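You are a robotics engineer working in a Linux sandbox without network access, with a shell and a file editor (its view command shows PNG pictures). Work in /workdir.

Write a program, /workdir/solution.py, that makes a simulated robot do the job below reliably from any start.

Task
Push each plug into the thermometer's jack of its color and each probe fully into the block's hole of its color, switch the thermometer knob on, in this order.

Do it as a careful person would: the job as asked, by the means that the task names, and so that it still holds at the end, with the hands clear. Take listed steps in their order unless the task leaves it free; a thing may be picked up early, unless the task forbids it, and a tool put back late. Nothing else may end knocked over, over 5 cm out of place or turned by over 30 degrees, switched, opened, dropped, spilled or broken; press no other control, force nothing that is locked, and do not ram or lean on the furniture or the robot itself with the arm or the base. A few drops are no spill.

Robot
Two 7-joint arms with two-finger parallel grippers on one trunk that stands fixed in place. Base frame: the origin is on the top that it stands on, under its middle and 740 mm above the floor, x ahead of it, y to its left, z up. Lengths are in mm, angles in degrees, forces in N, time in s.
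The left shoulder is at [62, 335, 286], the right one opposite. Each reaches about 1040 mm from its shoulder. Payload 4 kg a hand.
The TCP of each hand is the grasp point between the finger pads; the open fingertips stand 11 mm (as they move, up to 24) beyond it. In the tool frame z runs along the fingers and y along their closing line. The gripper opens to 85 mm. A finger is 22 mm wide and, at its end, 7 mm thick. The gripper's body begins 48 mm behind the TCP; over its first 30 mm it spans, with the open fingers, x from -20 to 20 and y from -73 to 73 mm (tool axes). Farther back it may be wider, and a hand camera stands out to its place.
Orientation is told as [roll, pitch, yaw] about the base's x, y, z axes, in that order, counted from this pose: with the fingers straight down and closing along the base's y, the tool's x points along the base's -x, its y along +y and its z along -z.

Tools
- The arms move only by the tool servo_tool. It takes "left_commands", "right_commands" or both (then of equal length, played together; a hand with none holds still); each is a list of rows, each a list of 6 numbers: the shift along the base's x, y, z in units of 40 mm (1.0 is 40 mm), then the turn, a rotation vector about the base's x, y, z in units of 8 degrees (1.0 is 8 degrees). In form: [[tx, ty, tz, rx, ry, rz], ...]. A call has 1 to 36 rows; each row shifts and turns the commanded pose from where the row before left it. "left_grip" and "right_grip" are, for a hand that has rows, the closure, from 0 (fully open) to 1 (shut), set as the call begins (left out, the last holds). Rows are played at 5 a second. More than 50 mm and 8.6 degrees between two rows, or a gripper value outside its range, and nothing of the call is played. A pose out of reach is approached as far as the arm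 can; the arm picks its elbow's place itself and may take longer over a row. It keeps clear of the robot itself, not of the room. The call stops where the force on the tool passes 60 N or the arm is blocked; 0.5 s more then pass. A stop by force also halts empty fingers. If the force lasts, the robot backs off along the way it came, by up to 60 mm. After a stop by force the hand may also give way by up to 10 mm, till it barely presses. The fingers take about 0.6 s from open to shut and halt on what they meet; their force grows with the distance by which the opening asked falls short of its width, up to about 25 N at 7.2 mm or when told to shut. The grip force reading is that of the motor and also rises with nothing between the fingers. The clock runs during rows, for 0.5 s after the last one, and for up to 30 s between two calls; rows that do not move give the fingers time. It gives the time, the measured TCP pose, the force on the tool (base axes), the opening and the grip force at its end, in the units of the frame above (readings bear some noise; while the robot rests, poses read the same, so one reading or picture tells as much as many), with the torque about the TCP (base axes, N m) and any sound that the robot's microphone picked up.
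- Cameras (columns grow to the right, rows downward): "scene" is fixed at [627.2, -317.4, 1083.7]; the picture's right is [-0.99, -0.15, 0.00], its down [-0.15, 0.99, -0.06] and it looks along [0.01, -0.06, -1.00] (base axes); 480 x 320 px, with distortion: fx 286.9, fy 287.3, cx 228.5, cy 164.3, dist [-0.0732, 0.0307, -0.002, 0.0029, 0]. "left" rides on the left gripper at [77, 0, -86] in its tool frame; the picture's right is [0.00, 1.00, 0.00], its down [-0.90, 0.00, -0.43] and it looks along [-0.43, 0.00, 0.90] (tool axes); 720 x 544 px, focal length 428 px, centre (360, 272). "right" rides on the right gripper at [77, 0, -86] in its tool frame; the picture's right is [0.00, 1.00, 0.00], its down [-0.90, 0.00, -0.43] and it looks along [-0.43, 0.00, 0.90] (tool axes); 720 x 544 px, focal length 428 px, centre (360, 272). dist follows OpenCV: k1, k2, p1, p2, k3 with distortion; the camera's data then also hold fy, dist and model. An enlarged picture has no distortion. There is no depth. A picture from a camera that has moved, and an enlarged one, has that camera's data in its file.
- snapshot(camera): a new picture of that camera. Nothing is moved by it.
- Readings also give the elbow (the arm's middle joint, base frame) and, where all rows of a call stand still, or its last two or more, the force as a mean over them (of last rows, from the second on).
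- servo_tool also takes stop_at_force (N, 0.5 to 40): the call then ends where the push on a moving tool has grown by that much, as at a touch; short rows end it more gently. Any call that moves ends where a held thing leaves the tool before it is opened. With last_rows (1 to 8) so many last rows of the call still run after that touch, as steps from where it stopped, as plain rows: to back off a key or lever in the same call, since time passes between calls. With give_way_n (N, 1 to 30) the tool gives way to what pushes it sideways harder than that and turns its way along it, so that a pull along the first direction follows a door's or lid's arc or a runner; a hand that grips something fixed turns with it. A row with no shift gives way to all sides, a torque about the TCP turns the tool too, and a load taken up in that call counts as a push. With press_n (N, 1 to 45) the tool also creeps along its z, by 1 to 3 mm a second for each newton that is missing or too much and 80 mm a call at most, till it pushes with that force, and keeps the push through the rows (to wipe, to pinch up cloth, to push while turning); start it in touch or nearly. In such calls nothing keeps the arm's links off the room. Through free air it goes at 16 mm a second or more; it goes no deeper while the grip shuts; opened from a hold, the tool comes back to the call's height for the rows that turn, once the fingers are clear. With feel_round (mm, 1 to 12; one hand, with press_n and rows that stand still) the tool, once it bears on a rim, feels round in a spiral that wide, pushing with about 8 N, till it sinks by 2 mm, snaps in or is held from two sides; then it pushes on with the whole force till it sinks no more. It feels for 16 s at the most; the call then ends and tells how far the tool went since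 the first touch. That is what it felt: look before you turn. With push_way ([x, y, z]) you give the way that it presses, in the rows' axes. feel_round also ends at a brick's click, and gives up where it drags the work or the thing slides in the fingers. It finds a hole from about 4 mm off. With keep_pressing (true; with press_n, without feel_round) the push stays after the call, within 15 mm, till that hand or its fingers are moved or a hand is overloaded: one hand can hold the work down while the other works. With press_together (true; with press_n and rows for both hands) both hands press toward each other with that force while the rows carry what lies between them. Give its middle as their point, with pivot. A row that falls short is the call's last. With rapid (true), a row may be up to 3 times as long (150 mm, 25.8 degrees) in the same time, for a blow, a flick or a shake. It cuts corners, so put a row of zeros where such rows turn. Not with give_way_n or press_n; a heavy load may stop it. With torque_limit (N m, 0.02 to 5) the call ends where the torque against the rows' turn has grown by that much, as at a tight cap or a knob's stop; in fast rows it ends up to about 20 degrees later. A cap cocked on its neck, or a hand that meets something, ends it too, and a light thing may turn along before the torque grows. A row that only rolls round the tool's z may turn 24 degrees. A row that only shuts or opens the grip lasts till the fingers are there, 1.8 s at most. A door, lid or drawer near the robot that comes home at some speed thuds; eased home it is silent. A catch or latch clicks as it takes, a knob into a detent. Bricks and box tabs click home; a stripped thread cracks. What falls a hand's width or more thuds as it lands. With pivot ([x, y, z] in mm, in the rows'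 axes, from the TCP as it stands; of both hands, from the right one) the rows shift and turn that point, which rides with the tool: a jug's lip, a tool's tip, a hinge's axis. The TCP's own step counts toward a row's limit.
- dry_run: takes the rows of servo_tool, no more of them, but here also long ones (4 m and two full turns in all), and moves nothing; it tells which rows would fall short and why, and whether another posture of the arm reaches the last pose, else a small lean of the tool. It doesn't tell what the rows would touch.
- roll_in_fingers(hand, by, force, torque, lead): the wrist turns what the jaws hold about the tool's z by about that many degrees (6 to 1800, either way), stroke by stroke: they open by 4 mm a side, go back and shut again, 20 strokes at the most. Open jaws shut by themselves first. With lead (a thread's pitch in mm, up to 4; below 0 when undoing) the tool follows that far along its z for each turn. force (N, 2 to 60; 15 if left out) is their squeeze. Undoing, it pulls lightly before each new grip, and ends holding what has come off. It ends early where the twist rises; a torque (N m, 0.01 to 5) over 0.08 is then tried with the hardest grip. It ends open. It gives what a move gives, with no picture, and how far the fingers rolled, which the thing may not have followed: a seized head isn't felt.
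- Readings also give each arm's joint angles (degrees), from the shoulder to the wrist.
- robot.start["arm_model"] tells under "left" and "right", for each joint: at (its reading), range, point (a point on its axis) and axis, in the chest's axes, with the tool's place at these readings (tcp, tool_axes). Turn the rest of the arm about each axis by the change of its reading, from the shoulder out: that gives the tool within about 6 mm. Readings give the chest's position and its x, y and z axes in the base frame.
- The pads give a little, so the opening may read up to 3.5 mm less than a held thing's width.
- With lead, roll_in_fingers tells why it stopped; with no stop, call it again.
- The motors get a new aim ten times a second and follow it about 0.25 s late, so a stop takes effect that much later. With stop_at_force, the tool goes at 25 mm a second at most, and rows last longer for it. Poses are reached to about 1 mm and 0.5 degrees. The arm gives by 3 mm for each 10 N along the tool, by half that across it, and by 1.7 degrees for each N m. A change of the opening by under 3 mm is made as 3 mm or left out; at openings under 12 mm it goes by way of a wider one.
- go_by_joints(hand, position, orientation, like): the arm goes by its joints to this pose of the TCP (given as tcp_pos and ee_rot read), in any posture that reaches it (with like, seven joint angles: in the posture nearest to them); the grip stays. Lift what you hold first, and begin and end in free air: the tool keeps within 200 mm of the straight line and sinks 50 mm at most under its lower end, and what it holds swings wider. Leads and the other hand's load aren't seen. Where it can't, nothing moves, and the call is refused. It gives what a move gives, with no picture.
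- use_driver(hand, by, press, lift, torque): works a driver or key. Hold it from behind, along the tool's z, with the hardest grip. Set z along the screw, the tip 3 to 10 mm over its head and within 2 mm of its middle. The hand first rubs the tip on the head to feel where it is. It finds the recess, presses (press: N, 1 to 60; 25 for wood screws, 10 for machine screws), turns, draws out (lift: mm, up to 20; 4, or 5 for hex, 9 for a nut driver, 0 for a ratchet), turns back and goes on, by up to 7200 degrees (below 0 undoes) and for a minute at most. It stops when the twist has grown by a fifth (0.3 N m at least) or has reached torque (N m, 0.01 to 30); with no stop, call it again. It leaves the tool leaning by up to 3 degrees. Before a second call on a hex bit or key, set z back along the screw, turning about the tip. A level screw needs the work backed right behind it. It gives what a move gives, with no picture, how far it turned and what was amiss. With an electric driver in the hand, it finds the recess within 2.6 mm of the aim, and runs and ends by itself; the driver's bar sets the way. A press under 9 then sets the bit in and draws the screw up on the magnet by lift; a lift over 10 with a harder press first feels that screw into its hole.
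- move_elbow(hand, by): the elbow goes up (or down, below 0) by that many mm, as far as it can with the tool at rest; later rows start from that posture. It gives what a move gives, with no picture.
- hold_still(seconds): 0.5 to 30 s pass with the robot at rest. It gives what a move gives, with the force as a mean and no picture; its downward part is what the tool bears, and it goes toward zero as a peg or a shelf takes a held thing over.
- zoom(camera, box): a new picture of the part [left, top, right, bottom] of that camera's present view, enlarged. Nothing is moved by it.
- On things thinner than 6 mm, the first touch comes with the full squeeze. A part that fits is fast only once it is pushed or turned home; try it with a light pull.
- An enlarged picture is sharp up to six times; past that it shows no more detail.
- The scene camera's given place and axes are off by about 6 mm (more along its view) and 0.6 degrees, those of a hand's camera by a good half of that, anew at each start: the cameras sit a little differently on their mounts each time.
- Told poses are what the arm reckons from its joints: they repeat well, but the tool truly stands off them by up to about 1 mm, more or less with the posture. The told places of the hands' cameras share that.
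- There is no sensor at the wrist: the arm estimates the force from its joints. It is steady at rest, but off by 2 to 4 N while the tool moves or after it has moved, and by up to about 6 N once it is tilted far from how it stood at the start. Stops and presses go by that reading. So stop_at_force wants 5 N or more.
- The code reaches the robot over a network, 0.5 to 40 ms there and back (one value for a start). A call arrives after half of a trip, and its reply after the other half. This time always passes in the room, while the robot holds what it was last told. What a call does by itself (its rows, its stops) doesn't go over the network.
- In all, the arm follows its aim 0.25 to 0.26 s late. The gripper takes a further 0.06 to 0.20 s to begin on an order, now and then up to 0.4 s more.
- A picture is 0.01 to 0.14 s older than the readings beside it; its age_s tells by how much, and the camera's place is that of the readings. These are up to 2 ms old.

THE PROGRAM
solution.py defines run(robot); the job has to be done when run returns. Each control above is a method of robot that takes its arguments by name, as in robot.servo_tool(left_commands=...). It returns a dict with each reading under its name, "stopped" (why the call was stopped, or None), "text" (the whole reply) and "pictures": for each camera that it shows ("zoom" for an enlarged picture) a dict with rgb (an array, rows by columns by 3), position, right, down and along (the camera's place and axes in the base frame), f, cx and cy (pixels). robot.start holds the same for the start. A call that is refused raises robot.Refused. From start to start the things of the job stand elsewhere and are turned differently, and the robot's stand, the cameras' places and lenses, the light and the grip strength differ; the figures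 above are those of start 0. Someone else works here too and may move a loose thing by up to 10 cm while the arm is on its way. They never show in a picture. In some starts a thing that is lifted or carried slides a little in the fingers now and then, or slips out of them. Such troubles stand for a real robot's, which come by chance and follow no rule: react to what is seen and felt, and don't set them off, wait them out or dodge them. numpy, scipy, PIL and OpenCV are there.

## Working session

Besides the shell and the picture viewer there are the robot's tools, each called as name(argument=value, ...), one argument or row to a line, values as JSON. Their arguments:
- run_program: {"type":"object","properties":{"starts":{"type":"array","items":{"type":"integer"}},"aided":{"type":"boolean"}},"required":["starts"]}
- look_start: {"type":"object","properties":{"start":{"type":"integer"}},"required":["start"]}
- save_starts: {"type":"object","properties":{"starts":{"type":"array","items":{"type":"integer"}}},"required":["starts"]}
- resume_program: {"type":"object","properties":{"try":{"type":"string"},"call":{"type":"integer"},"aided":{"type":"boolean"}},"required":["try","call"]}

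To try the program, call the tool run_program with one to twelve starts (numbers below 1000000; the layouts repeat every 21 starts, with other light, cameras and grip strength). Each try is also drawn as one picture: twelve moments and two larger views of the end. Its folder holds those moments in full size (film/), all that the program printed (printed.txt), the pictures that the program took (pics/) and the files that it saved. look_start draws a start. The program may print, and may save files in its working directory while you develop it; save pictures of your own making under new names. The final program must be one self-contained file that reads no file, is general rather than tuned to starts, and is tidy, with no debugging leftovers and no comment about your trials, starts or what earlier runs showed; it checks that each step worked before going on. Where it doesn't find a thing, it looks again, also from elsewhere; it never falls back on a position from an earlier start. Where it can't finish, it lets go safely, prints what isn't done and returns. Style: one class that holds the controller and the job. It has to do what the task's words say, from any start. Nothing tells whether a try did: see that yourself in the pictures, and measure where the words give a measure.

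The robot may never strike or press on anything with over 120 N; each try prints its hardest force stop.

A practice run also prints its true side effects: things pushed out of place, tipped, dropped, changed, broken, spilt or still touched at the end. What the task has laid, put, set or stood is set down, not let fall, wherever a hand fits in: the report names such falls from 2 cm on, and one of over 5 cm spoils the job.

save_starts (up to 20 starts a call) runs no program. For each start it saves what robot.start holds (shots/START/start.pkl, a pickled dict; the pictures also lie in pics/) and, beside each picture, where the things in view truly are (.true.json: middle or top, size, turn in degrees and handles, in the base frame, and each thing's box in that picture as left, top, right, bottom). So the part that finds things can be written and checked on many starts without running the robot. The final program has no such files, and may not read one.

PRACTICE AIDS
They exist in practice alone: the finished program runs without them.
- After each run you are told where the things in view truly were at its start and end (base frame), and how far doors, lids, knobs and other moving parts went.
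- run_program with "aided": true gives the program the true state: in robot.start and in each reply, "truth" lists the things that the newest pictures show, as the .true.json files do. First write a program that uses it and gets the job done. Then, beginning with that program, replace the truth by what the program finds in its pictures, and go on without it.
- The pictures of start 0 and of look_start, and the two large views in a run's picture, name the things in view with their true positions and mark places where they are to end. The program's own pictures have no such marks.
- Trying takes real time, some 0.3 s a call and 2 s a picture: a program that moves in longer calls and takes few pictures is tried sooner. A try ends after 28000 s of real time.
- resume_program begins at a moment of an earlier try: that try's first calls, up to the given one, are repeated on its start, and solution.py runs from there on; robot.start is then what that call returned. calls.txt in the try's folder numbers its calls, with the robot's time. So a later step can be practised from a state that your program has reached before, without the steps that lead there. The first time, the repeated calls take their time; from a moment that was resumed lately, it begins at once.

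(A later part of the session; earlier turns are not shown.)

```bash
cd /workdir; sed -n 1,420p src/e_job.py
```

```text
    # ------------------------------------------------------------------ gripping

    def grip(self, part, lean, twist, slide, roll=0):
        """A grip from above, with the pads' lowest corner just clear of what the part lies on.

        The hand leans toward the cord, is twisted about the vertical and rolled about the part.
        It grips at `slide` from the middle of the body, which may be out on the pin. Twisted by
        a right angle, it grips the body's two ends above the pin, which needs no room beside it;
        `slide` then sets it off sideways.
        """
        size = self.PARTS[part.kind]
        side = self.unit(UP - part.axis * part.axis[2])
        along = self.turn(side, twist) @ part.axis
        axes = self.leaning(along, self.turn(along, roll) @ side, lean)
        if abs(twist) == 90:
            square, width, leeway, opening = twist, 2 * size.half, 7.0, 2 * size.half + 14
            spot, point = part.centre, np.array([slide, 0, self.finger_reach(width) + 0.55 * size.radius])
        else:
            square, width, leeway = 180 * round(twist / 180), 2 * size.radius if slide > -size.half - 8 else 4.0, 1.2
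            skew = np.radians(abs(twist - square))
            opening = width / np.cos(skew) + 20 * np.tan(skew) + (7 if roll else 11)
            cos, sin = np.cos(np.radians(lean)), np.sin(np.radians(lean))
            x = np.clip(lean / 6, -6, 6) if abs(lean) < 50 else np.sign(lean) * 7.5
            depth = size.radius - 0.7 - (opening / 2 + 6) * np.tan(np.radians(abs(roll)))
            spot, point = part.centre + slide * part.axis, np.array([x, 0, 24 + (11 * abs(sin) - x * sin - depth) / cos])
        return Record(lean=lean, twist=twist, square=square, slide=slide, roll=roll, point=point, width=width,
                      leeway=leeway, opening=opening, spot=spot, pose=(spot - axes @ point, axes))

    def in_tool(self, part, pose):
        return Record(colour=part.colour, kind=part.kind, centre=(part.centre - pose[0]) @ pose[1],
                      axis=part.axis @ pose[1])

    def in_room(self, part, pose):
        return Record(colour=part.colour, kind=part.kind, centre=pose[0] + pose[1] @ part.centre,
                      axis=pose[1] @ part.axis)

    def grip_risk(self, part, grip, views, spare=3):
        """What the fingers would meet besides the part: other parts, and cords in the views."""
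        fingers, body = self.hand_balls(grip.opening)
        above = grip.pose[0] + 55 * UP, grip.pose[1]
        if self.posture(grip.pose, 2 * spare) is None or self.posture(above, 2 * spare) is None:
            return None
        grip.room = min(self.clearance(grip.pose, body) - 1,
                        self.clearance((grip.pose[0] + spare * UP, grip.pose[1]), fingers, False) + 2)
        if grip.room < spare:
            return None
        closing = grip.pose[1][:, 1]
        ground = (grip.spot - 3 * UP + np.linspace(-1, 1, 25)[:, None, None] * closing * (grip.opening / 2 + 8)
                  + np.linspace(-9, 9, 9)[None, :, None] * np.cross(closing, UP))
        risk = self.strain(grip.pose) + sum(25 for miss in self.missed if np.linalg.norm(grip.spot - miss) < 5)
        risk += sum(10 * max(0, 4 - self.rod_distance(ground.reshape(-1, 3), other).min())
                    for name, other in self.loose.items() if name != (part.colour, part.kind))
        for view in views:
            beside = self.outside(view.origin, self.unit(ground - view.origin).reshape(-1, 3), part) > 2
            risk += 250 / len(views) * sum(np.mean(self.sample(view, mask, ground).ravel() * (beside | (name != part.colour)))
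                                           for name, mask in view.masks.items())
        return risk

    def swings_free(self, part, grip):
        """Whether a part keeps off the racks as the closing fingers of a twisted grip turn it."""
        size = self.PARTS[part.kind]
        line = part.centre + np.outer(np.linspace(-size.half - size.pin, size.half + 14, 12), part.axis)
        balls = np.c_[line - grip.spot, np.full(12, 5.0)]
        gaps = [self.clearance((grip.spot, self.turn(UP, share * (grip.twist - grip.square))), balls, False)
                for share in (0, 0.5, 1)]
        return min(gaps) > min(gaps[0], 0) - 4

    def choose_grip(self, part, view, final):
        """The best grip for seating a part (`final`) or for merely moving it; None if none."""
        if final:
            slides = (6, 3) if part.kind == "plug" else (7, 0, 12, -7)
            options = [(abs(lean - 33) * 0.8 + abs(twist) * 0.7 + abs(slide - slides[0]) * 0.6, lean, twist, slide)
                       for lean, twist, slide in product((33, 28, 38, 23), (0, -10, 10, -20, 20), slides)]
        else:
            slides = (0, 6, -6) if part.kind == "plug" else (0, -9, 9, -35, -48, -62)
            options = [(abs(lean) * 0.15 + abs(twist) * 0.6 + abs(slide) * 0.4 + abs(roll) * 2 + flip / 20,
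                        lean, twist + flip, slide, roll)
                       for lean, twist, slide, flip, roll in product(
                           (0, -20, 20, -35, 35, -45, -55, 50), (0, -15, 15, -28, 28, -40, 40, -50, 50),
                           slides, (0, 180), (0, -12, 12))
                       if not roll or abs(twist) < 20 and slide > -10]
            options += [(55 + abs(lean) * 0.2 + abs(slide), lean, twist, slide, 0)
                        for lean, twist, slide in product((0, -7, 7, -15, 15, -25, 25), (-90, 90), (0, -6, 6))]
        best = None
        for cost, *option in sorted(options):
            if best and cost >= best.cost:
                break
            grip = self.grip(part, *option)
            risk = self.grip_risk(part, grip, [view])
            if risk is not None and (best is None or cost + risk < best.cost) and self.swings_free(part, grip):
                best, grip.cost = grip, cost + risk
        return best

    def examine(self, part, view):
        """Fits a part that is raised or partly hidden, with two more looks. None if it is not there."""
        views = [view] + [self.look_at(part.centre, 250, 22, swing) for swing in (-50, 50)]
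        flipped = Record(**{**vars(part), "axis": -part.axis})
        found = min((self.fit_anyhow(views, guess) for guess in (part, flipped)), key=lambda fit: fit.misfit)
        return found if found.missing < 0.3 else None

    def inspect(self, name):
        """A close look at a loose part where it was last seen; it is sought if it has gone."""
        for _ in range(2):
            if name not in self.loose:
                self.sweep([name])
            if name in self.loose:
                view = self.look_at(self.loose[name].centre, 250, 8)
                self.update_racks(view)
                if name in self.note_parts(view, self.COLOURS):
                    return self.loose[name], view
                del self.loose[name]
        self.sweep([name], 3)
        doubtful = [(part.misfit, index, part) for index, view in enumerate(self.overview)
                    for part in self.find_parts(view, name[0], 1.5) if part.kind == name[1]]
        for _, index, guess in sorted(doubtful, key=lambda entry: entry[0])[:3]:
            part = self.examine(guess, self.overview[index])
            if part:
                self.loose[name] = part
                return part, self.look_at(part.centre, 250, 8)
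        raise self.Setback("it is not to be seen")

    def hover(self, part, view, grip):
        """Goes over a part and checks its place from there. Returns the part as it then appears."""
        self.open_to(max(grip.opening, 45))
        self.travel((grip.pose[0] + 55 * UP, grip.pose[1]), self.safe_height())
        found = self.fit_anyhow([view, self.look()], part)
        if found.missing > 0.45:
            raise self.Setback("it no longer lies where it was seen")
        return found

    def pick(self, part, grip):
        """Grips a part from just above it and lifts it."""
        self.open_to(grip.opening)
        self.settle((grip.pose[0] + 16 * UP, grip.pose[1]), grip.point)
        if self.lower(19, 8):
            self.shift(0.7 * UP)
        self.play([], rest=4, right_grip=1.0)
        if not grip.width - 2 < self.opening < grip.width + grip.leeway:
            self.missed.append(grip.spot)
            self.open_to(grip.opening)
            self.shift(-55 * self.axes[:, 2])
            raise self.Setback("the fingers did not close on it alone")
        straight = self.grip(part, grip.lean, grip.square, grip.slide, grip.roll)
        self.held = self.in_tool(part, (straight.pose[0] + self.tcp - grip.pose[0], straight.pose[1]))
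        self.held.centre[1], self.held_width = 0.0, grip.width
        self.source, self.upward = part, self.axes[2]
        self.loose.pop((part.colour, part.kind), None)
        self.shift(45 * UP, 12)
        self.check_hold()

    def take(self, name, for_seating):
        """Finds a part and picks it up. Returns whether the grip serves for seating it,
        or None where it cannot be gripped."""
        part, view = self.inspect(name)
        for chance in range(3):
            final = for_seating and self.choose_grip(part, view, True)
            grip = final or self.choose_grip(part, view, False)
            if grip is None:
                part = not chance and self.examine(part, view)
                if part:
                    continue
                return None
            seen, part = part, self.hover(part, view, grip)
            grip = self.grip(part, grip.lean, grip.twist, grip.slide, grip.roll)
            if np.linalg.norm(part.centre - seen.centre) < 6 and self.grip_risk(part, grip, [], 0) is not None:
                self.pick(part, grip)
                return bool(final)
        raise self.Setback("it lies otherwise than it seemed")

    def laying(self, part):
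        """The grip in which the hand lays what it holds as `part`, leaning as it did to take it."""
        side = self.unit(np.cross(self.held.axis, self.upward))
        axes = (np.stack([part.axis, np.cross(part.axis, UP), UP], 1)
                @ np.stack([self.held.axis, side, np.cross(side, self.held.axis)]))
        return Record(pose=(part.centre - axes @ self.held.centre, axes), opening=self.held_width + 14,
                      spot=part.centre + (20 * UP - self.held.centre) @ self.held.axis * part.axis)

    def lying(self, point, axis):
        """The held part as it would lie on the table at a point."""
        return Record(colour=self.held.colour, kind=self.held.kind, axis=axis,
                      centre=point * (1, 1, 0) + self.PARTS[self.held.kind].radius * UP)

    def spots_in_front(self):
        """Places before the thermometer for an end of a loose lead, each with its cost."""
        source = self.source.centre + 60 * self.source.axis
        cord = self.bearing(source - self.table_point(0, 60))
        for along, inward, yaw in product(range(-200, 181, 20), range(50, 111, 10), range(-15, 196, 15)):
            part = self.lying(self.table_point(along, inward), self.heading(self.table.yaw + yaw))
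            yield (0.5 * abs(self.wrap(self.table.yaw + yaw - cord)) + 0.12 * np.linalg.norm(part.centre - source)
                   + max(0, 50 - np.linalg.norm(part.centre - self.source.centre))), part

    def spots_around(self):
        """Places for a plugged lead's probe, on its own side, from which its cord runs straight
        to its plug; each with its cost."""
        meter = self.racks["plug"]
        jack = self.socket(meter, self.held.colour)
        side = 1 if self.held.colour in self.from_right else -1
        for direction, distance, skew in product(range(-195, 16, 5), range(250, 129, -20), (0, -25, 25, -50, 50)):
            way = self.heading(meter.yaw + direction)
            part = self.lying(jack + distance * way, self.turn(UP, skew) @ -way)
            if self.span[0] < (part.centre - self.table.front) @ self.table.along < self.span[1]:
                yield (0.2 * abs(220 - distance) + 0.5 * abs(skew) + 150 * max(0, 0.3 - side * way @ self.table.along)
                       + 150 * max(0, 0.35 + way @ self.table.inward)), part

    def raise_cord(self, axes):
        """Holds a probe high over its plug, so that its cord comes off whatever it lies on."""
        jack = self.socket(self.racks["plug"], self.held.colour) + 40 * UP
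        toward = self.unit((self.shoulder - jack) * (1, 1, 0))
        for slant, turned in product(np.radians((12, 25, 40)), (axes, self.axes)):
            end = jack + self.SLACK_REACH * (np.cos(slant) * UP + np.sin(slant) * toward)
            pose = end - turned @ (self.held.centre + 30 * self.held.axis), turned
            if self.posture(pose, 10) is not None and self.route(pose, self.CARRY_HEIGHT["probe"]):
                return self.travel(pose, self.CARRY_HEIGHT["probe"])

    def lay_down(self):
        """Lays the held part on a free spot of the table, where it can be gripped for seating."""
        size, height = self.PARTS[self.held.kind], self.CARRY_HEIGHT[self.held.kind]
        plugged = (self.held.colour, "plug") in self.seated
        spots = [(400, 0, self.source)]
        for cost, part in self.spots_around() if plugged else self.spots_in_front():
            line = part.centre + np.outer(np.linspace(-size.half - size.pin, size.half + 35, 12), part.axis)
            inward = (line - self.table.front) @ self.table.inward
            edge = min(inward.min() + size.pin / 3, inward[int(size.pin / 14):].min())
            if edge > 25 and not any(self.within(rack, line, 22).any() for rack in self.racks.values()):
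                crowd = sum(max(0, 35 - self.rod_distance(line, other).min()) for other in self.loose.values())
                spots.append((cost + 2 * crowd + max(0, 55 - edge), len(spots), part))
        best = None
        for cost, _, part in sorted(spots):
            if best and cost >= best[0]:
                break
            laying = self.laying(part)
            risks = [self.grip_risk(part, laying, self.overview)]
            if risks[0] is None:
                continue
            for angle in (-20, 0, 20):
                turned = Record(**{**vars(part), "axis": self.turn(UP, angle) @ part.axis})
                grip = self.grip(turned, 28, 0, 6)
                risk = self.grip_risk(turned, grip, self.overview)
                risks.append(500 if risk is None else risk + 6 * max(0, 12 - grip.room))
            cost, above = cost + np.mean(risks), (laying.pose[0] + 30 * UP, laying.pose[1])
            if (best is None or cost < best[0]) and self.route(above, height):
                best = cost, part, above
        if best is None:
            raise self.Setback("there is no free spot to lay it down")
        _, part, above = best
        if plugged:
            self.raise_cord(above[1])
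        self.travel(above, height)
        self.let_go(part)

    def let_go(self, part):
        """Lowers the held part on to the table, to lie as `part`, and draws the hand away."""
        height = self.in_room(self.held, (self.tcp, self.axes)).centre[2] - part.centre[2]
        self.lower(height + 6, height - 8)
        self.loose[part.colour, part.kind], self.held = part, None
        self.open_to(self.held_width + 14)
        self.shift(-30 * self.axes[:, 2] + 45 * UP)

    def tow(self, name):
        """Draws a lead whose one end is out of reach toward the robot by its other end."""
        other = name[0], "plug" if name[1] == "probe" else "probe"
        if other in self.seated or self.take(other, False) is None:
            raise self.Setback("there is no way to grip it")
        self.lay_down()
        self.loose.pop(name, None)

    # ------------------------------------------------------------------ seating

    def tip(self, part):
        size = self.PARTS[part.kind]
        return part.centre - (size.half + size.pin) * part.axis

    def tip_height(self, hole):
        return (self.tcp + self.axes @ self.tip(self.held))[2] - hole[2]

    def upright(self, point, back, held=None):
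        """The pose that stands the held part upright, tip at a point, with the hand toward `back`."""
        held = held or self.held
        side = self.unit(np.cross((0, 1, 0), held.axis))
        axes = np.stack([UP, back, np.cross(UP, back)], 1) @ np.stack([held.axis, side, np.cross(held.axis, side)])
        return point - axes @ self.tip(held), axes

    def approach_side(self, hole, slant):
        """The level direction, as near to `slant` from the front as may be, from which the hand
        comes to a socket."""
        balls = np.vstack(self.hand_balls(2 * self.PARTS[self.held.kind].radius + 12))
        options = []
        for swing in range(-40, 61, 5):
            back = self.heading(self.racks[self.held.kind].yaw - 90 + swing)
            poses = [self.upright(hole + offset, back) for offset in
                     (-self.PARTS[self.held.kind].pin * UP, 30 * UP, 60 * UP + 60 * back)]
            gap = self.clearance((poses[0][0] + 2 * UP, poses[0][1]), balls)
            if gap > -3 and all(self.posture(pose, 10) is not None for pose in poses):
                options.append((abs(swing - slant) + 12 * max(0, 3 - gap), swing, back))
        if not options:
            raise self.Setback("the hand cannot come to its socket")
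        return min(options)[2]

    def touch_top(self, hole, back, sides):
        """Feels for the rack's top beside a hole, and corrects the held part's place by it.

        What a picture leaves open is the distance, so the part is shifted along the line of sight.
        """
        heights = []
        for side in sides:
            self.move(self.upright(hole + 11 * UP + 6.5 * side * np.cross(UP, back), back), about=self.tip(self.held))
            unloaded = self.force[2]
            if not self.lower(26, 5, self.FEELING_STEP[self.held.kind]):
                raise self.Setback("its tip does not meet the socket")
            heights.append(self.tip_height(hole) + 0.15 * (self.force[2] - unloaded))
            self.shift(5 * UP)
        sight = self.unit(self.tip(self.held) - self.CAMERA)
        self.held.centre = self.held.centre - sight * min(heights) / (self.axes @ sight)[2]

    def brush(self, hole, back, radius):
        """Pushes cords away from a hole with the held part's tip, in a spiral just over the top."""
        tcp, axes = self.upright(hole + 0.8 * UP, back)
        self.settle((tcp, axes), self.tip(self.held))
        turns = np.linspace(0, 3, 46)
        spiral = np.minimum(turns / 2, 1)[:, None] * radius * self.heading(self.bearing(back) + 360 * turns)
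        self.play([(tcp + offset, axes) for offset in spiral])
        self.shift(15 * UP)

    def approach(self, slant):
        """Brings the held part upright before its socket, and measures the rack from there."""
        colour, kind = self.held.colour, self.held.kind
        for farther in (0, 50):
            hole = self.socket(self.racks[kind], colour)
            back = self.approach_side(hole, slant)
            poses = [self.upright(hole + (55 + farther / 2) * UP + distance * back, back)
                     for distance in range((90 if kind == "plug" else 145) + farther, 40, -15)]
            self.travel(next((pose for pose in poses if self.posture(pose, 10) is not None), poses[-1]),
                        self.CARRY_HEIGHT[kind])
            view = self.look()
            if kind in self.update_racks(view):
                break
        return view

    def aim(self, brushing):
        """Brings the held part's tip over its socket. Returns the socket, the hand's side and a view.

        A cord falls away from the hand. One that is not held aside in the gap between the racks
        would fall across its own hole, unless the hand comes at a slant that turns its arch
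        outward. Other cords are brushed off if `brushing`, a radius, says so or one shows there.
        """
        name = colour, kind = self.held.colour, self.held.kind
        slant = -35 if kind == "plug" and colour in self.from_right else 0
        first = self.approach(slant)
        if kind == "probe" and (colour in self.from_right or self.pulls[name]):
            slant = -40 * self.arch_side(first)
            first = self.approach(slant)
        hole, brushed = self.socket(self.racks[kind], colour), 0
        for chance in range(5, -1, -1):
            back = self.approach_side(hole, slant)
            offset = 7 * np.cross(UP, back) + 5 * back if kind == "probe" else -4 * back
            self.travel(self.upright(hole + 24 * UP + offset, back), self.tcp[2])
            second = self.look()
            seen = self.find_hole(second, colour, hole, 7 if kind == "plug" else 3)
            hole = hole if seen is None else seen
            before, part = self.tip(self.held), self.fit_held(first, second, hole)
            if part.misfit > 250:
                raise self.Setback("it does not sit well in the fingers")
            self.held = self.in_tool(part, second.tool)
            if chance and np.linalg.norm(np.cross(self.tip(self.held) - before, self.held.axis)) > 5:
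                continue
            if not brushing and brushed < 2 and self.cord_near(second, colour, hole, 8.5):
                brushing = 12 if kind == "plug" else 14 + 8 * brushed
            self.touch_top(hole, back, (1, -1) if brushing else (-1,))
            if not (brushing and chance):
                break
            self.brush(hole, back, brushing)
            brushing, brushed = 0, brushed + 1
        return hole, back, second

    def sight_point(self, hole, back, view):
        """Checks a held probe's point against its hole, close up, and corrects its tilt in the pads."""
        self.settle(self.upright(hole + 3.5 * UP - 5.8 * np.cross(UP, back), back), self.tip(self.held))
        view = self.look_closely(view, self.tip(self.held))
        part = self.in_room(self.held, view.tool)
        step, seen = self.find_point(view, part), self.find_hole(view, part.colour, hole, 2.4)
        if step is not None:
            part.axis = self.unit(part.centre - self.tip(part) - step - (0 if seen is None else hole - seen))
            self.held = self.in_tool(part, view.tool)

    def enter(self, hole, back, view):
        """Lowers the held part's tip into the hole. True if it went in."""
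        kind = self.held.kind
        inside = -3.5 if kind == "plug" else -6.5
        for _ in range(3):
            if kind == "probe":
                self.sight_point(hole, back, view)
            self.settle(self.upright(hole + 4 * UP, back), self.tip(self.held))
            height = self.tip_height(hole)
            if not self.lower(height + 9, height - 3, self.FEELING_STEP[kind]) or self.tip_height(hole) < inside:
                return True
            if kind == "plug":
                rim = self.tcp[2]
                self.play([], rest=3, press_n=10, feel_round=4, push_way=[0, 0, -1])
                self.check_hold()
                return self.tip_height(hole) < inside and rim - self.tcp[2] > 2.5
            self.shift((3.5 - self.tip_height(hole)) * UP)
        return False

    def press_home(self, hole, force, unloaded):
        """Presses the held part down, yielding to side forces, and rocks it while it sticks."""
        pin, share = self.PARTS[self.held.kind].pin, 1.0 if self.held.kind == "plug" else 0.5
        if self.tip_height(hole) > 12 - pin:
            self.shift(-(self.tip_height(hole) + pin - 6) * UP, 4, stop_at_force=12)
        ahead = self.unit(self.axes[:, 2] * (1, 1, 0))
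        tilts = [share * (pitch * np.cross(UP, ahead) + roll * ahead) for pitch, roll in self.ROCKING]
        rocked = np.zeros(3)
        for _ in range(16):
            spin = Rotation.from_rotvec(tilts[0] - rocked, degrees=True).as_matrix()
            give = np.clip((self.force - unloaded) * (0.4, 0.4, 0), -1.5, 1.5)
            pose, rocked, height = (hole + spin @ (self.tcp - hole) + give, spin @ self.axes), tilts[0], self.tcp[2]
            self.play(self.between((self.tcp, self.axes), pose, np.zeros(3), 2, 1.5), rest=5,
                      press_n=force + unloaded[2], push_way=[0, 0, -1])
            self.check_hold()
            snapped = "snap" in self.heard
            if self.force[2] - unloaded[2] < 0.7 * force or snapped and height - self.tcp[2] > 2:
```

```bash
cd /workdir; sed -n 421,900p src/e_job.py
```

```text
                continue
            if snapped or len(tilts) == 1 or self.tip_height(hole) < -pin - 4:
                break
            tilts.pop(0)
        self.ease_off()

    def push_on_end(self, name, force):
        """Presses on a part's rear end with the fingertips on either side of its cord, and returns
        how far it then stands proud. Unlike a grip, this leaves it free to line up with its socket.
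        """
        (colour, kind), corner = name, np.array([-11.0, 0.0, 24.0])
        size = self.PARTS[kind]
        for again in (False, True):
            end = self.socket(self.racks[kind], colour) + size.felt * UP
            for lean, swing in product((10, 14, 18, 26), (10, 0, 20, -10, 30)):
                back = self.heading(self.racks[kind].yaw - 90 + swing)
                axes = self.leaning(UP, back, lean)
                if self.posture((end + 5 * UP - axes @ corner, axes), 10) is not None:
                    break
            self.open_to(2 * size.radius + 13)
            self.travel((end + 40 * back + 22 * UP - axes @ corner, axes), self.tcp[2])
            view = self.look()
            measured, seen = kind in self.update_racks(view), self.standing_out(view, colour, kind)
            if again or measured and seen is not None:
                break
            if self.find_hole(self.look_down_on(name), colour, self.socket(self.racks[kind], colour), 3) is not None:
                self.seated.remove(name)
                raise self.Setback("it did not stay in its socket")
        end, gap = self.socket(self.racks[kind], colour) + size.felt * UP, max(seen or 0, 2) + 6
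        tcp = end + gap * UP - 5 * back - axes @ corner
        self.move((tcp + 35 * back, axes), right_grip=1 - (1.3 * size.radius + 1.4) / 85)
        self.settle((tcp, axes), corner)
        out = None
        if self.lower(gap + 10, 2):
            self.play([], rest=12, press_n=force, push_way=[0, 0, -1])
            self.ease_off()
            out = (self.tcp + self.axes @ corner - end)[2] if self.opening < 2 * size.radius - 0.7 else None
        if out is None:
            self.open_to(2 * size.radius + 5)
        self.shift(5 * UP)
        self.shift(-45 * self.axes[:, 2] + 10 * UP)
        self.open_to(2 * size.radius + 13)
        return out

    def comes_home(self, name, force):
        """Pushes a part that stands in its socket, harder the second time. True once it is fully in."""
        for force in (force, 30):
            out = self.push_on_end(name, force)
            if out is not None and out < 1.4:
                self.proud.discard(name)
                return True
        self.proud.add(name)
        return False

    def leave(self):
        """Lets go of the part in its socket and pushes on its end. True if it is then fully in."""
        name, self.held = (self.held.colour, self.held.kind), None
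        self.seated.add(name)
        self.open_to(self.held_width + 13)
        self.shift(10 * UP)
        self.shift(-45 * self.axes[:, 2])
        return self.comes_home(name, 10 if "snap" in self.heard else 20)

    def grip_again(self, held):
        """Grips a part that stands proud in its socket as it was `held`. False if that fails."""
        name, size = (held.colour, held.kind), self.PARTS[held.kind]
        self.look_down_on(name)
        hole = self.socket(self.racks[held.kind], held.colour)
        self.open_to(self.held_width + 13)
        for slant in (0, -20, 20):
            tcp, axes = self.upright(hole + (2.5 - size.pin) * UP, self.heading(self.racks[held.kind].yaw - 90 + slant), held)
            away = tcp + 10 * UP - 45 * axes[:, 2], axes
            if self.posture((tcp, axes), 10) is not None and self.route(away, self.tcp[2]):
                self.travel(away, self.tcp[2])
                self.settle((tcp, axes), held.centre)
                self.play([], rest=4, right_grip=1.0)
                if abs(self.opening - self.held_width) < 1.6:
                    self.held = held
                    self.seated.remove(name)
                    return True
                self.open_to(self.held_width + 13)
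                self.move(away)
        return False

    def draw_out(self, unloaded):
        """Lifts the held part off its socket. False if the rack comes along.

        A socket holds harder than its rack weighs, but a part slides in it while it is twisted
        to and fro.
        """
        rack = self.racks[self.held.kind]
        hole = self.socket(rack, self.held.colour)
        self.ease_off()
        tip, axes = self.tcp + self.axes @ self.tip(self.held), self.axes
        toward_front = np.copysign(1, self.wrap(rack.yaw + 90 - self.bearing(axes[:, 2])))
        twists = [self.turn(UP, toward_front * angle) @ axes for angle in (5, 10, 15, 20, 15, 10, 5, 0) * 4]
        for rise in np.arange(0, -self.PARTS[self.held.kind].loose - self.tip_height(hole), 2.4):
            self.play([(tip + height * UP - turned @ self.tip(self.held), turned)
                       for height, turned in zip(np.linspace(rise, rise + 2.4, 32), twists)])
            self.check_hold()
        while self.tip_height(hole) < 25:
            low = self.tcp[2]
            self.shift((8 if self.tip_height(hole) < 0 else 28 - self.tip_height(hole)) * UP, 4)
            self.check_hold()
            laden = self.tip_height(hole) < 0 and self.force[2] < unloaded[2] - 4.5 and "pop" not in self.heard
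            if laden or self.tcp[2] < low + 1:
                self.press_home(hole, 16, unloaded)
                return False
        return True

    def seat(self):
        """Stands the held part over its socket, pushes it home and lets go of it.

        A part that stays proud is standing on a cord. It is drawn out and seated afresh.
        """
        name = colour, kind = self.held.colour, self.held.kind
        for brushing in (0, 0, 12, 12) if kind == "plug" else (0, 16, 22, 28):
            hole, back, view = self.aim(brushing)
            self.heard, unloaded, held = set(), self.force, self.held
            if self.enter(hole, back, view):
                self.press_home(hole, 16, unloaded)
                out = 0 if "snap" in self.heard else self.standing_out(self.look(), colour, kind)
                if out is not None and out < min(self.PARTS[kind].pin - 4, 40):
                    if self.leave() or self.pulls[name] == 4 or not self.grip_again(held):
                        return
                    self.pulls[name] += 1
            if not self.draw_out(unloaded):
                self.leave()
                return
            if self.pulls[name] == 2 and name in self.proud:
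                self.proud.remove(name)
                break
        raise self.Setback("it does not go home")

    # ------------------------------------------------------------------ cords in the way

    def reach_down(self, pose):
        """Brings the hand straight down to a pose and grips there. False if it meets something."""
        self.open_to(30)
        self.travel((pose[0] + 60 * UP, pose[1]), self.safe_height())
        self.settle((pose[0] + 22 * UP, pose[1]), self.PADS)
        if self.lower(22, 22):
            return False
        self.play([], rest=4, right_grip=1.0)
        return True

    def turn_part(self, name, turn):
        """Turns a seated part about its axis, which swings its cord round. The hand stands as
        upright as its reach allows."""
        rack = self.racks[name[1]]
        spot = self.socket(rack, name[0]) + (self.PARTS[name[1]].height - 10) * UP
        for lean, middle in product((90, 80, 70, 60), (0, -25, -50)):
            turned = [self.leaning(UP, self.heading(rack.yaw - 90 + middle + angle), lean)
                      for angle in np.linspace(-turn / 2, turn / 2, 16)]
            poses = [(spot - axes @ self.PADS, axes) for axes in turned]
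            if all(self.posture((tcp + height * UP, axes), 4) is not None for tcp, axes in poses for height in (0, 60)):
                if self.reach_down(poses[0]):
                    self.play(poses)
                    self.open_to(30)
                return self.shift(-70 * self.axes[:, 2])

    def look_down_on(self, name):
        """A view of a socket from above, in which its rack could be measured."""
        colour, kind = name
        self.open_to(85)
        for distance, tilt, swing in ((240, 0, 0), (300, 10, -40), (300, 10, 40), (420, 10, 0)):
            view = self.look_at(self.socket(self.racks[kind], colour), distance, tilt, swing)
            if kind in self.update_racks(view):
                return view
        raise self.Setback("its socket is not to be seen")

    def clear_socket(self, name):
        """Turns aside the seated parts whose cords arch over a socket."""
        colour, kind = name
        order = self.racks[kind].order
        for _ in range(2 if any(kind in part for part in self.seated) else 0):
            other = self.cord_near(self.look_down_on(name), colour, self.socket(self.racks[kind], colour), 12)
            if (other, kind) not in self.seated:
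                return
            self.turn_part((other, kind), -80 if kind == "plug" or order.index(other) < order.index(colour) else 80)

    # ------------------------------------------------------------------ the leads

    def install(self, name):
        """Seats one part, after laying it down in a better place where that is needed."""
        if name in self.seated:
            self.comes_home(name, 20)
            return
        with suppress(self.Setback):
            self.clear_socket(name)
        self.open_to(85)
        self.sweep([name])
        for _ in range(4):
            final = self.take(name, True)
            if final:
                return self.seat()
            if final is None:
                self.tow(name)
            else:
                self.lay_down()
        raise self.Setback("it does not come to lie well")

    def park(self, name):
        """Lays a plugged lead's probe in front, which takes its cord out from between the racks."""
        self.open_to(85)
        self.sweep([name], 2)
        if self.take(name, False) is not None:
            self.lay_down()

    def recover(self):
        """After a setback, lays down what the hand still holds."""
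        if self.held and self.opening > 0.6 * self.held_width:
            try:
                self.lay_down()
            except self.troubles:
                self.lower(self.tcp[2], 5)
                self.open_to(45)
                self.shift(-30 * self.axes[:, 2] + 45 * UP)
        self.held = None

    def attempt(self, step, *name):
        """Runs a step, a second time after a setback. True if it worked."""
        for _ in range(2):
            try:
                step(*name)
                return True
            except self.troubles as trouble:
                print(f"Setback in {step.__name__.replace('_', ' ')}", *(" ".join(part) for part in name), "-", trouble)
                self.recover()
        return False

    def check_row(self, kind):
        """Looks along a rack, and pushes once more on each part that does not seem to be home."""
        self.open_to(85)
        view = self.look_at(self.racks[kind].centre + 20 * UP, 230, 40)
        self.update_racks(view)
        seen = {name: self.standing_out(view, *name) for name in sorted(self.seated - self.proud) if kind in name}
        for name, out in seen.items():
            if out is None or out > 3:
                self.comes_home(name, 20)

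    def install_all(self, kind, colours):
        """Seats the parts of a kind in turn. One that fails waits till the others are done."""
        names = [(colour, kind) for colour in colours]
        for _ in range(3):
            for name in names:
                if name not in self.seated:
                    self.attempt(self.install, name)
            with suppress(*self.troubles):
                self.check_row(kind)
            if self.seated.issuperset(names):
                return
        raise self.Setback(f"not every {kind} could be seated")

    def lead_order(self):
        """The colours, side by side and from the thermometer outward, so that no cord is drawn
        over a plug that still lies on the table."""
        meter = self.racks["plug"]
        self.sweep([(colour, "plug") for colour in meter.order])
        known = [(thing.centre - self.table.front) @ self.table.along for thing in [*self.loose.values(), meter]]
        self.span = min(*known, known[-1] - 200) - 30, max(*known, known[-1] + 200) + 30
        along = {colour: (part.centre - meter.centre) @ self.table.along
                 for kind in ("probe", "plug") for (colour, other), part in self.loose.items() if other == kind}
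        self.from_right = {colour for colour in meter.order if along.get(colour, np.inf) > 0}
        return sorted(meter.order, key=lambda colour: (colour in self.from_right, abs(along.get(colour, np.inf))))

    # ------------------------------------------------------------------ the knob

    def find_knob(self):
        """The knob's top, and how far it is turned from ON, by the white mark on its bar."""
        meter = self.racks["plug"]
        view = self.look_at(self.on_rack(meter, *self.KNOB_PLACE), 230, 10)
        self.update_racks(view)
        meter = self.racks["plug"]
        top = self.on_rack(meter, *self.KNOB_PLACE) + (self.KNOB_TOP - meter.top) * UP
        centres = self.plane_grid(top, 3, 0.5).reshape(-1, 1, 3)
        best = (0.0,)
        for angle in range(-30, 121):
            along, across = self.heading(meter.yaw + angle), self.heading(meter.yaw + angle + 90)
            line = centres + np.outer(np.arange(3, 12.5), along)
            mark, left, right = (self.sample(view, view.shade, line + side * across) for side in (0, 3, -3))
            contrast = np.minimum(mark - np.maximum(left, right), 1.5).mean(1)
            best = max(best, (contrast.max(), angle, *centres[contrast.argmax(), 0]))
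        if best[0] < 0.3:
            raise self.Setback("the knob's mark is not to be seen")
        return top, best[1]

    def switch_on(self):
        """Turns the knob by its bar till its mark points at ON."""
        for _ in range(4):
            self.open_to(85)
            top, angle = self.find_knob()
            if abs(angle) < 10:
                return
            for flip in (0, 180):
                poses = [(top + 17 * UP, self.leaning(self.heading(self.racks["plug"].yaw + flip + now), UP, 0))
                         for now in (angle, -4)]
                if all(self.posture(pose, 10) is not None for pose in poses):
                    break
            if self.reach_down(poses[0]):
                self.play(self.between((self.tcp, self.axes), poses[1], np.zeros(3), 20, 4), torque_limit=0.5)
                self.open_to(30)
            self.shift(70 * UP)
        raise self.Setback("the knob does not turn to ON")

    # ------------------------------------------------------------------ the job

    def work(self):
        """Does the job's three steps, each only once the one before it is done."""
        if not self.attempt(self.survey):
            raise self.Setback("the work could not be surveyed")
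        order = self.lead_order()
        self.install_all("plug", order)
        # Cords come off in the reverse order of their laying, or they end up linked. Those from the
        # left lie lowest between the racks, and have to come out before any other spans that gap.
        left, right = ([colour for colour in order if (colour in self.from_right) == side] for side in (False, True))
        for colour in reversed(right):
            self.attempt(self.park, (colour, "probe"))
        self.install_all("probe", left[::-1] + right)
        # The cords have pulled on the plugs since, so those are checked once more.
        self.install_all("plug", order)
        self.switched_on = self.attempt(self.switch_on)

    def run(self):
        """Puts the left arm out of the way, works, withdraws and tells what is not done."""
        with suppress(self.robot.Refused):
            self.robot.go_by_joints(hand="left", position=[150, 20, 420], orientation=[0, 0, -30],
                                    like=[70, 0, 0, 100, 0, 80, 120])
        try:
            self.work()
        except self.troubles as trouble:
            print(f"Giving up: {trouble}.")
            self.recover()
        if self.racks:
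            self.go_home()
        undone = [f"the {colour} {kind} is not fully in" for kind, colour in product(self.PARTS, self.COLOURS)
                  if (colour, kind) not in self.seated - self.proud]
        undone += [] if self.switched_on else ["the knob is not on"]
        print(f"Not done: {'; '.join(undone)}." if undone else "All plugs and probes are in, and the knob is on.")


def run(robot):
    ThermometerJob(robot).run()
```

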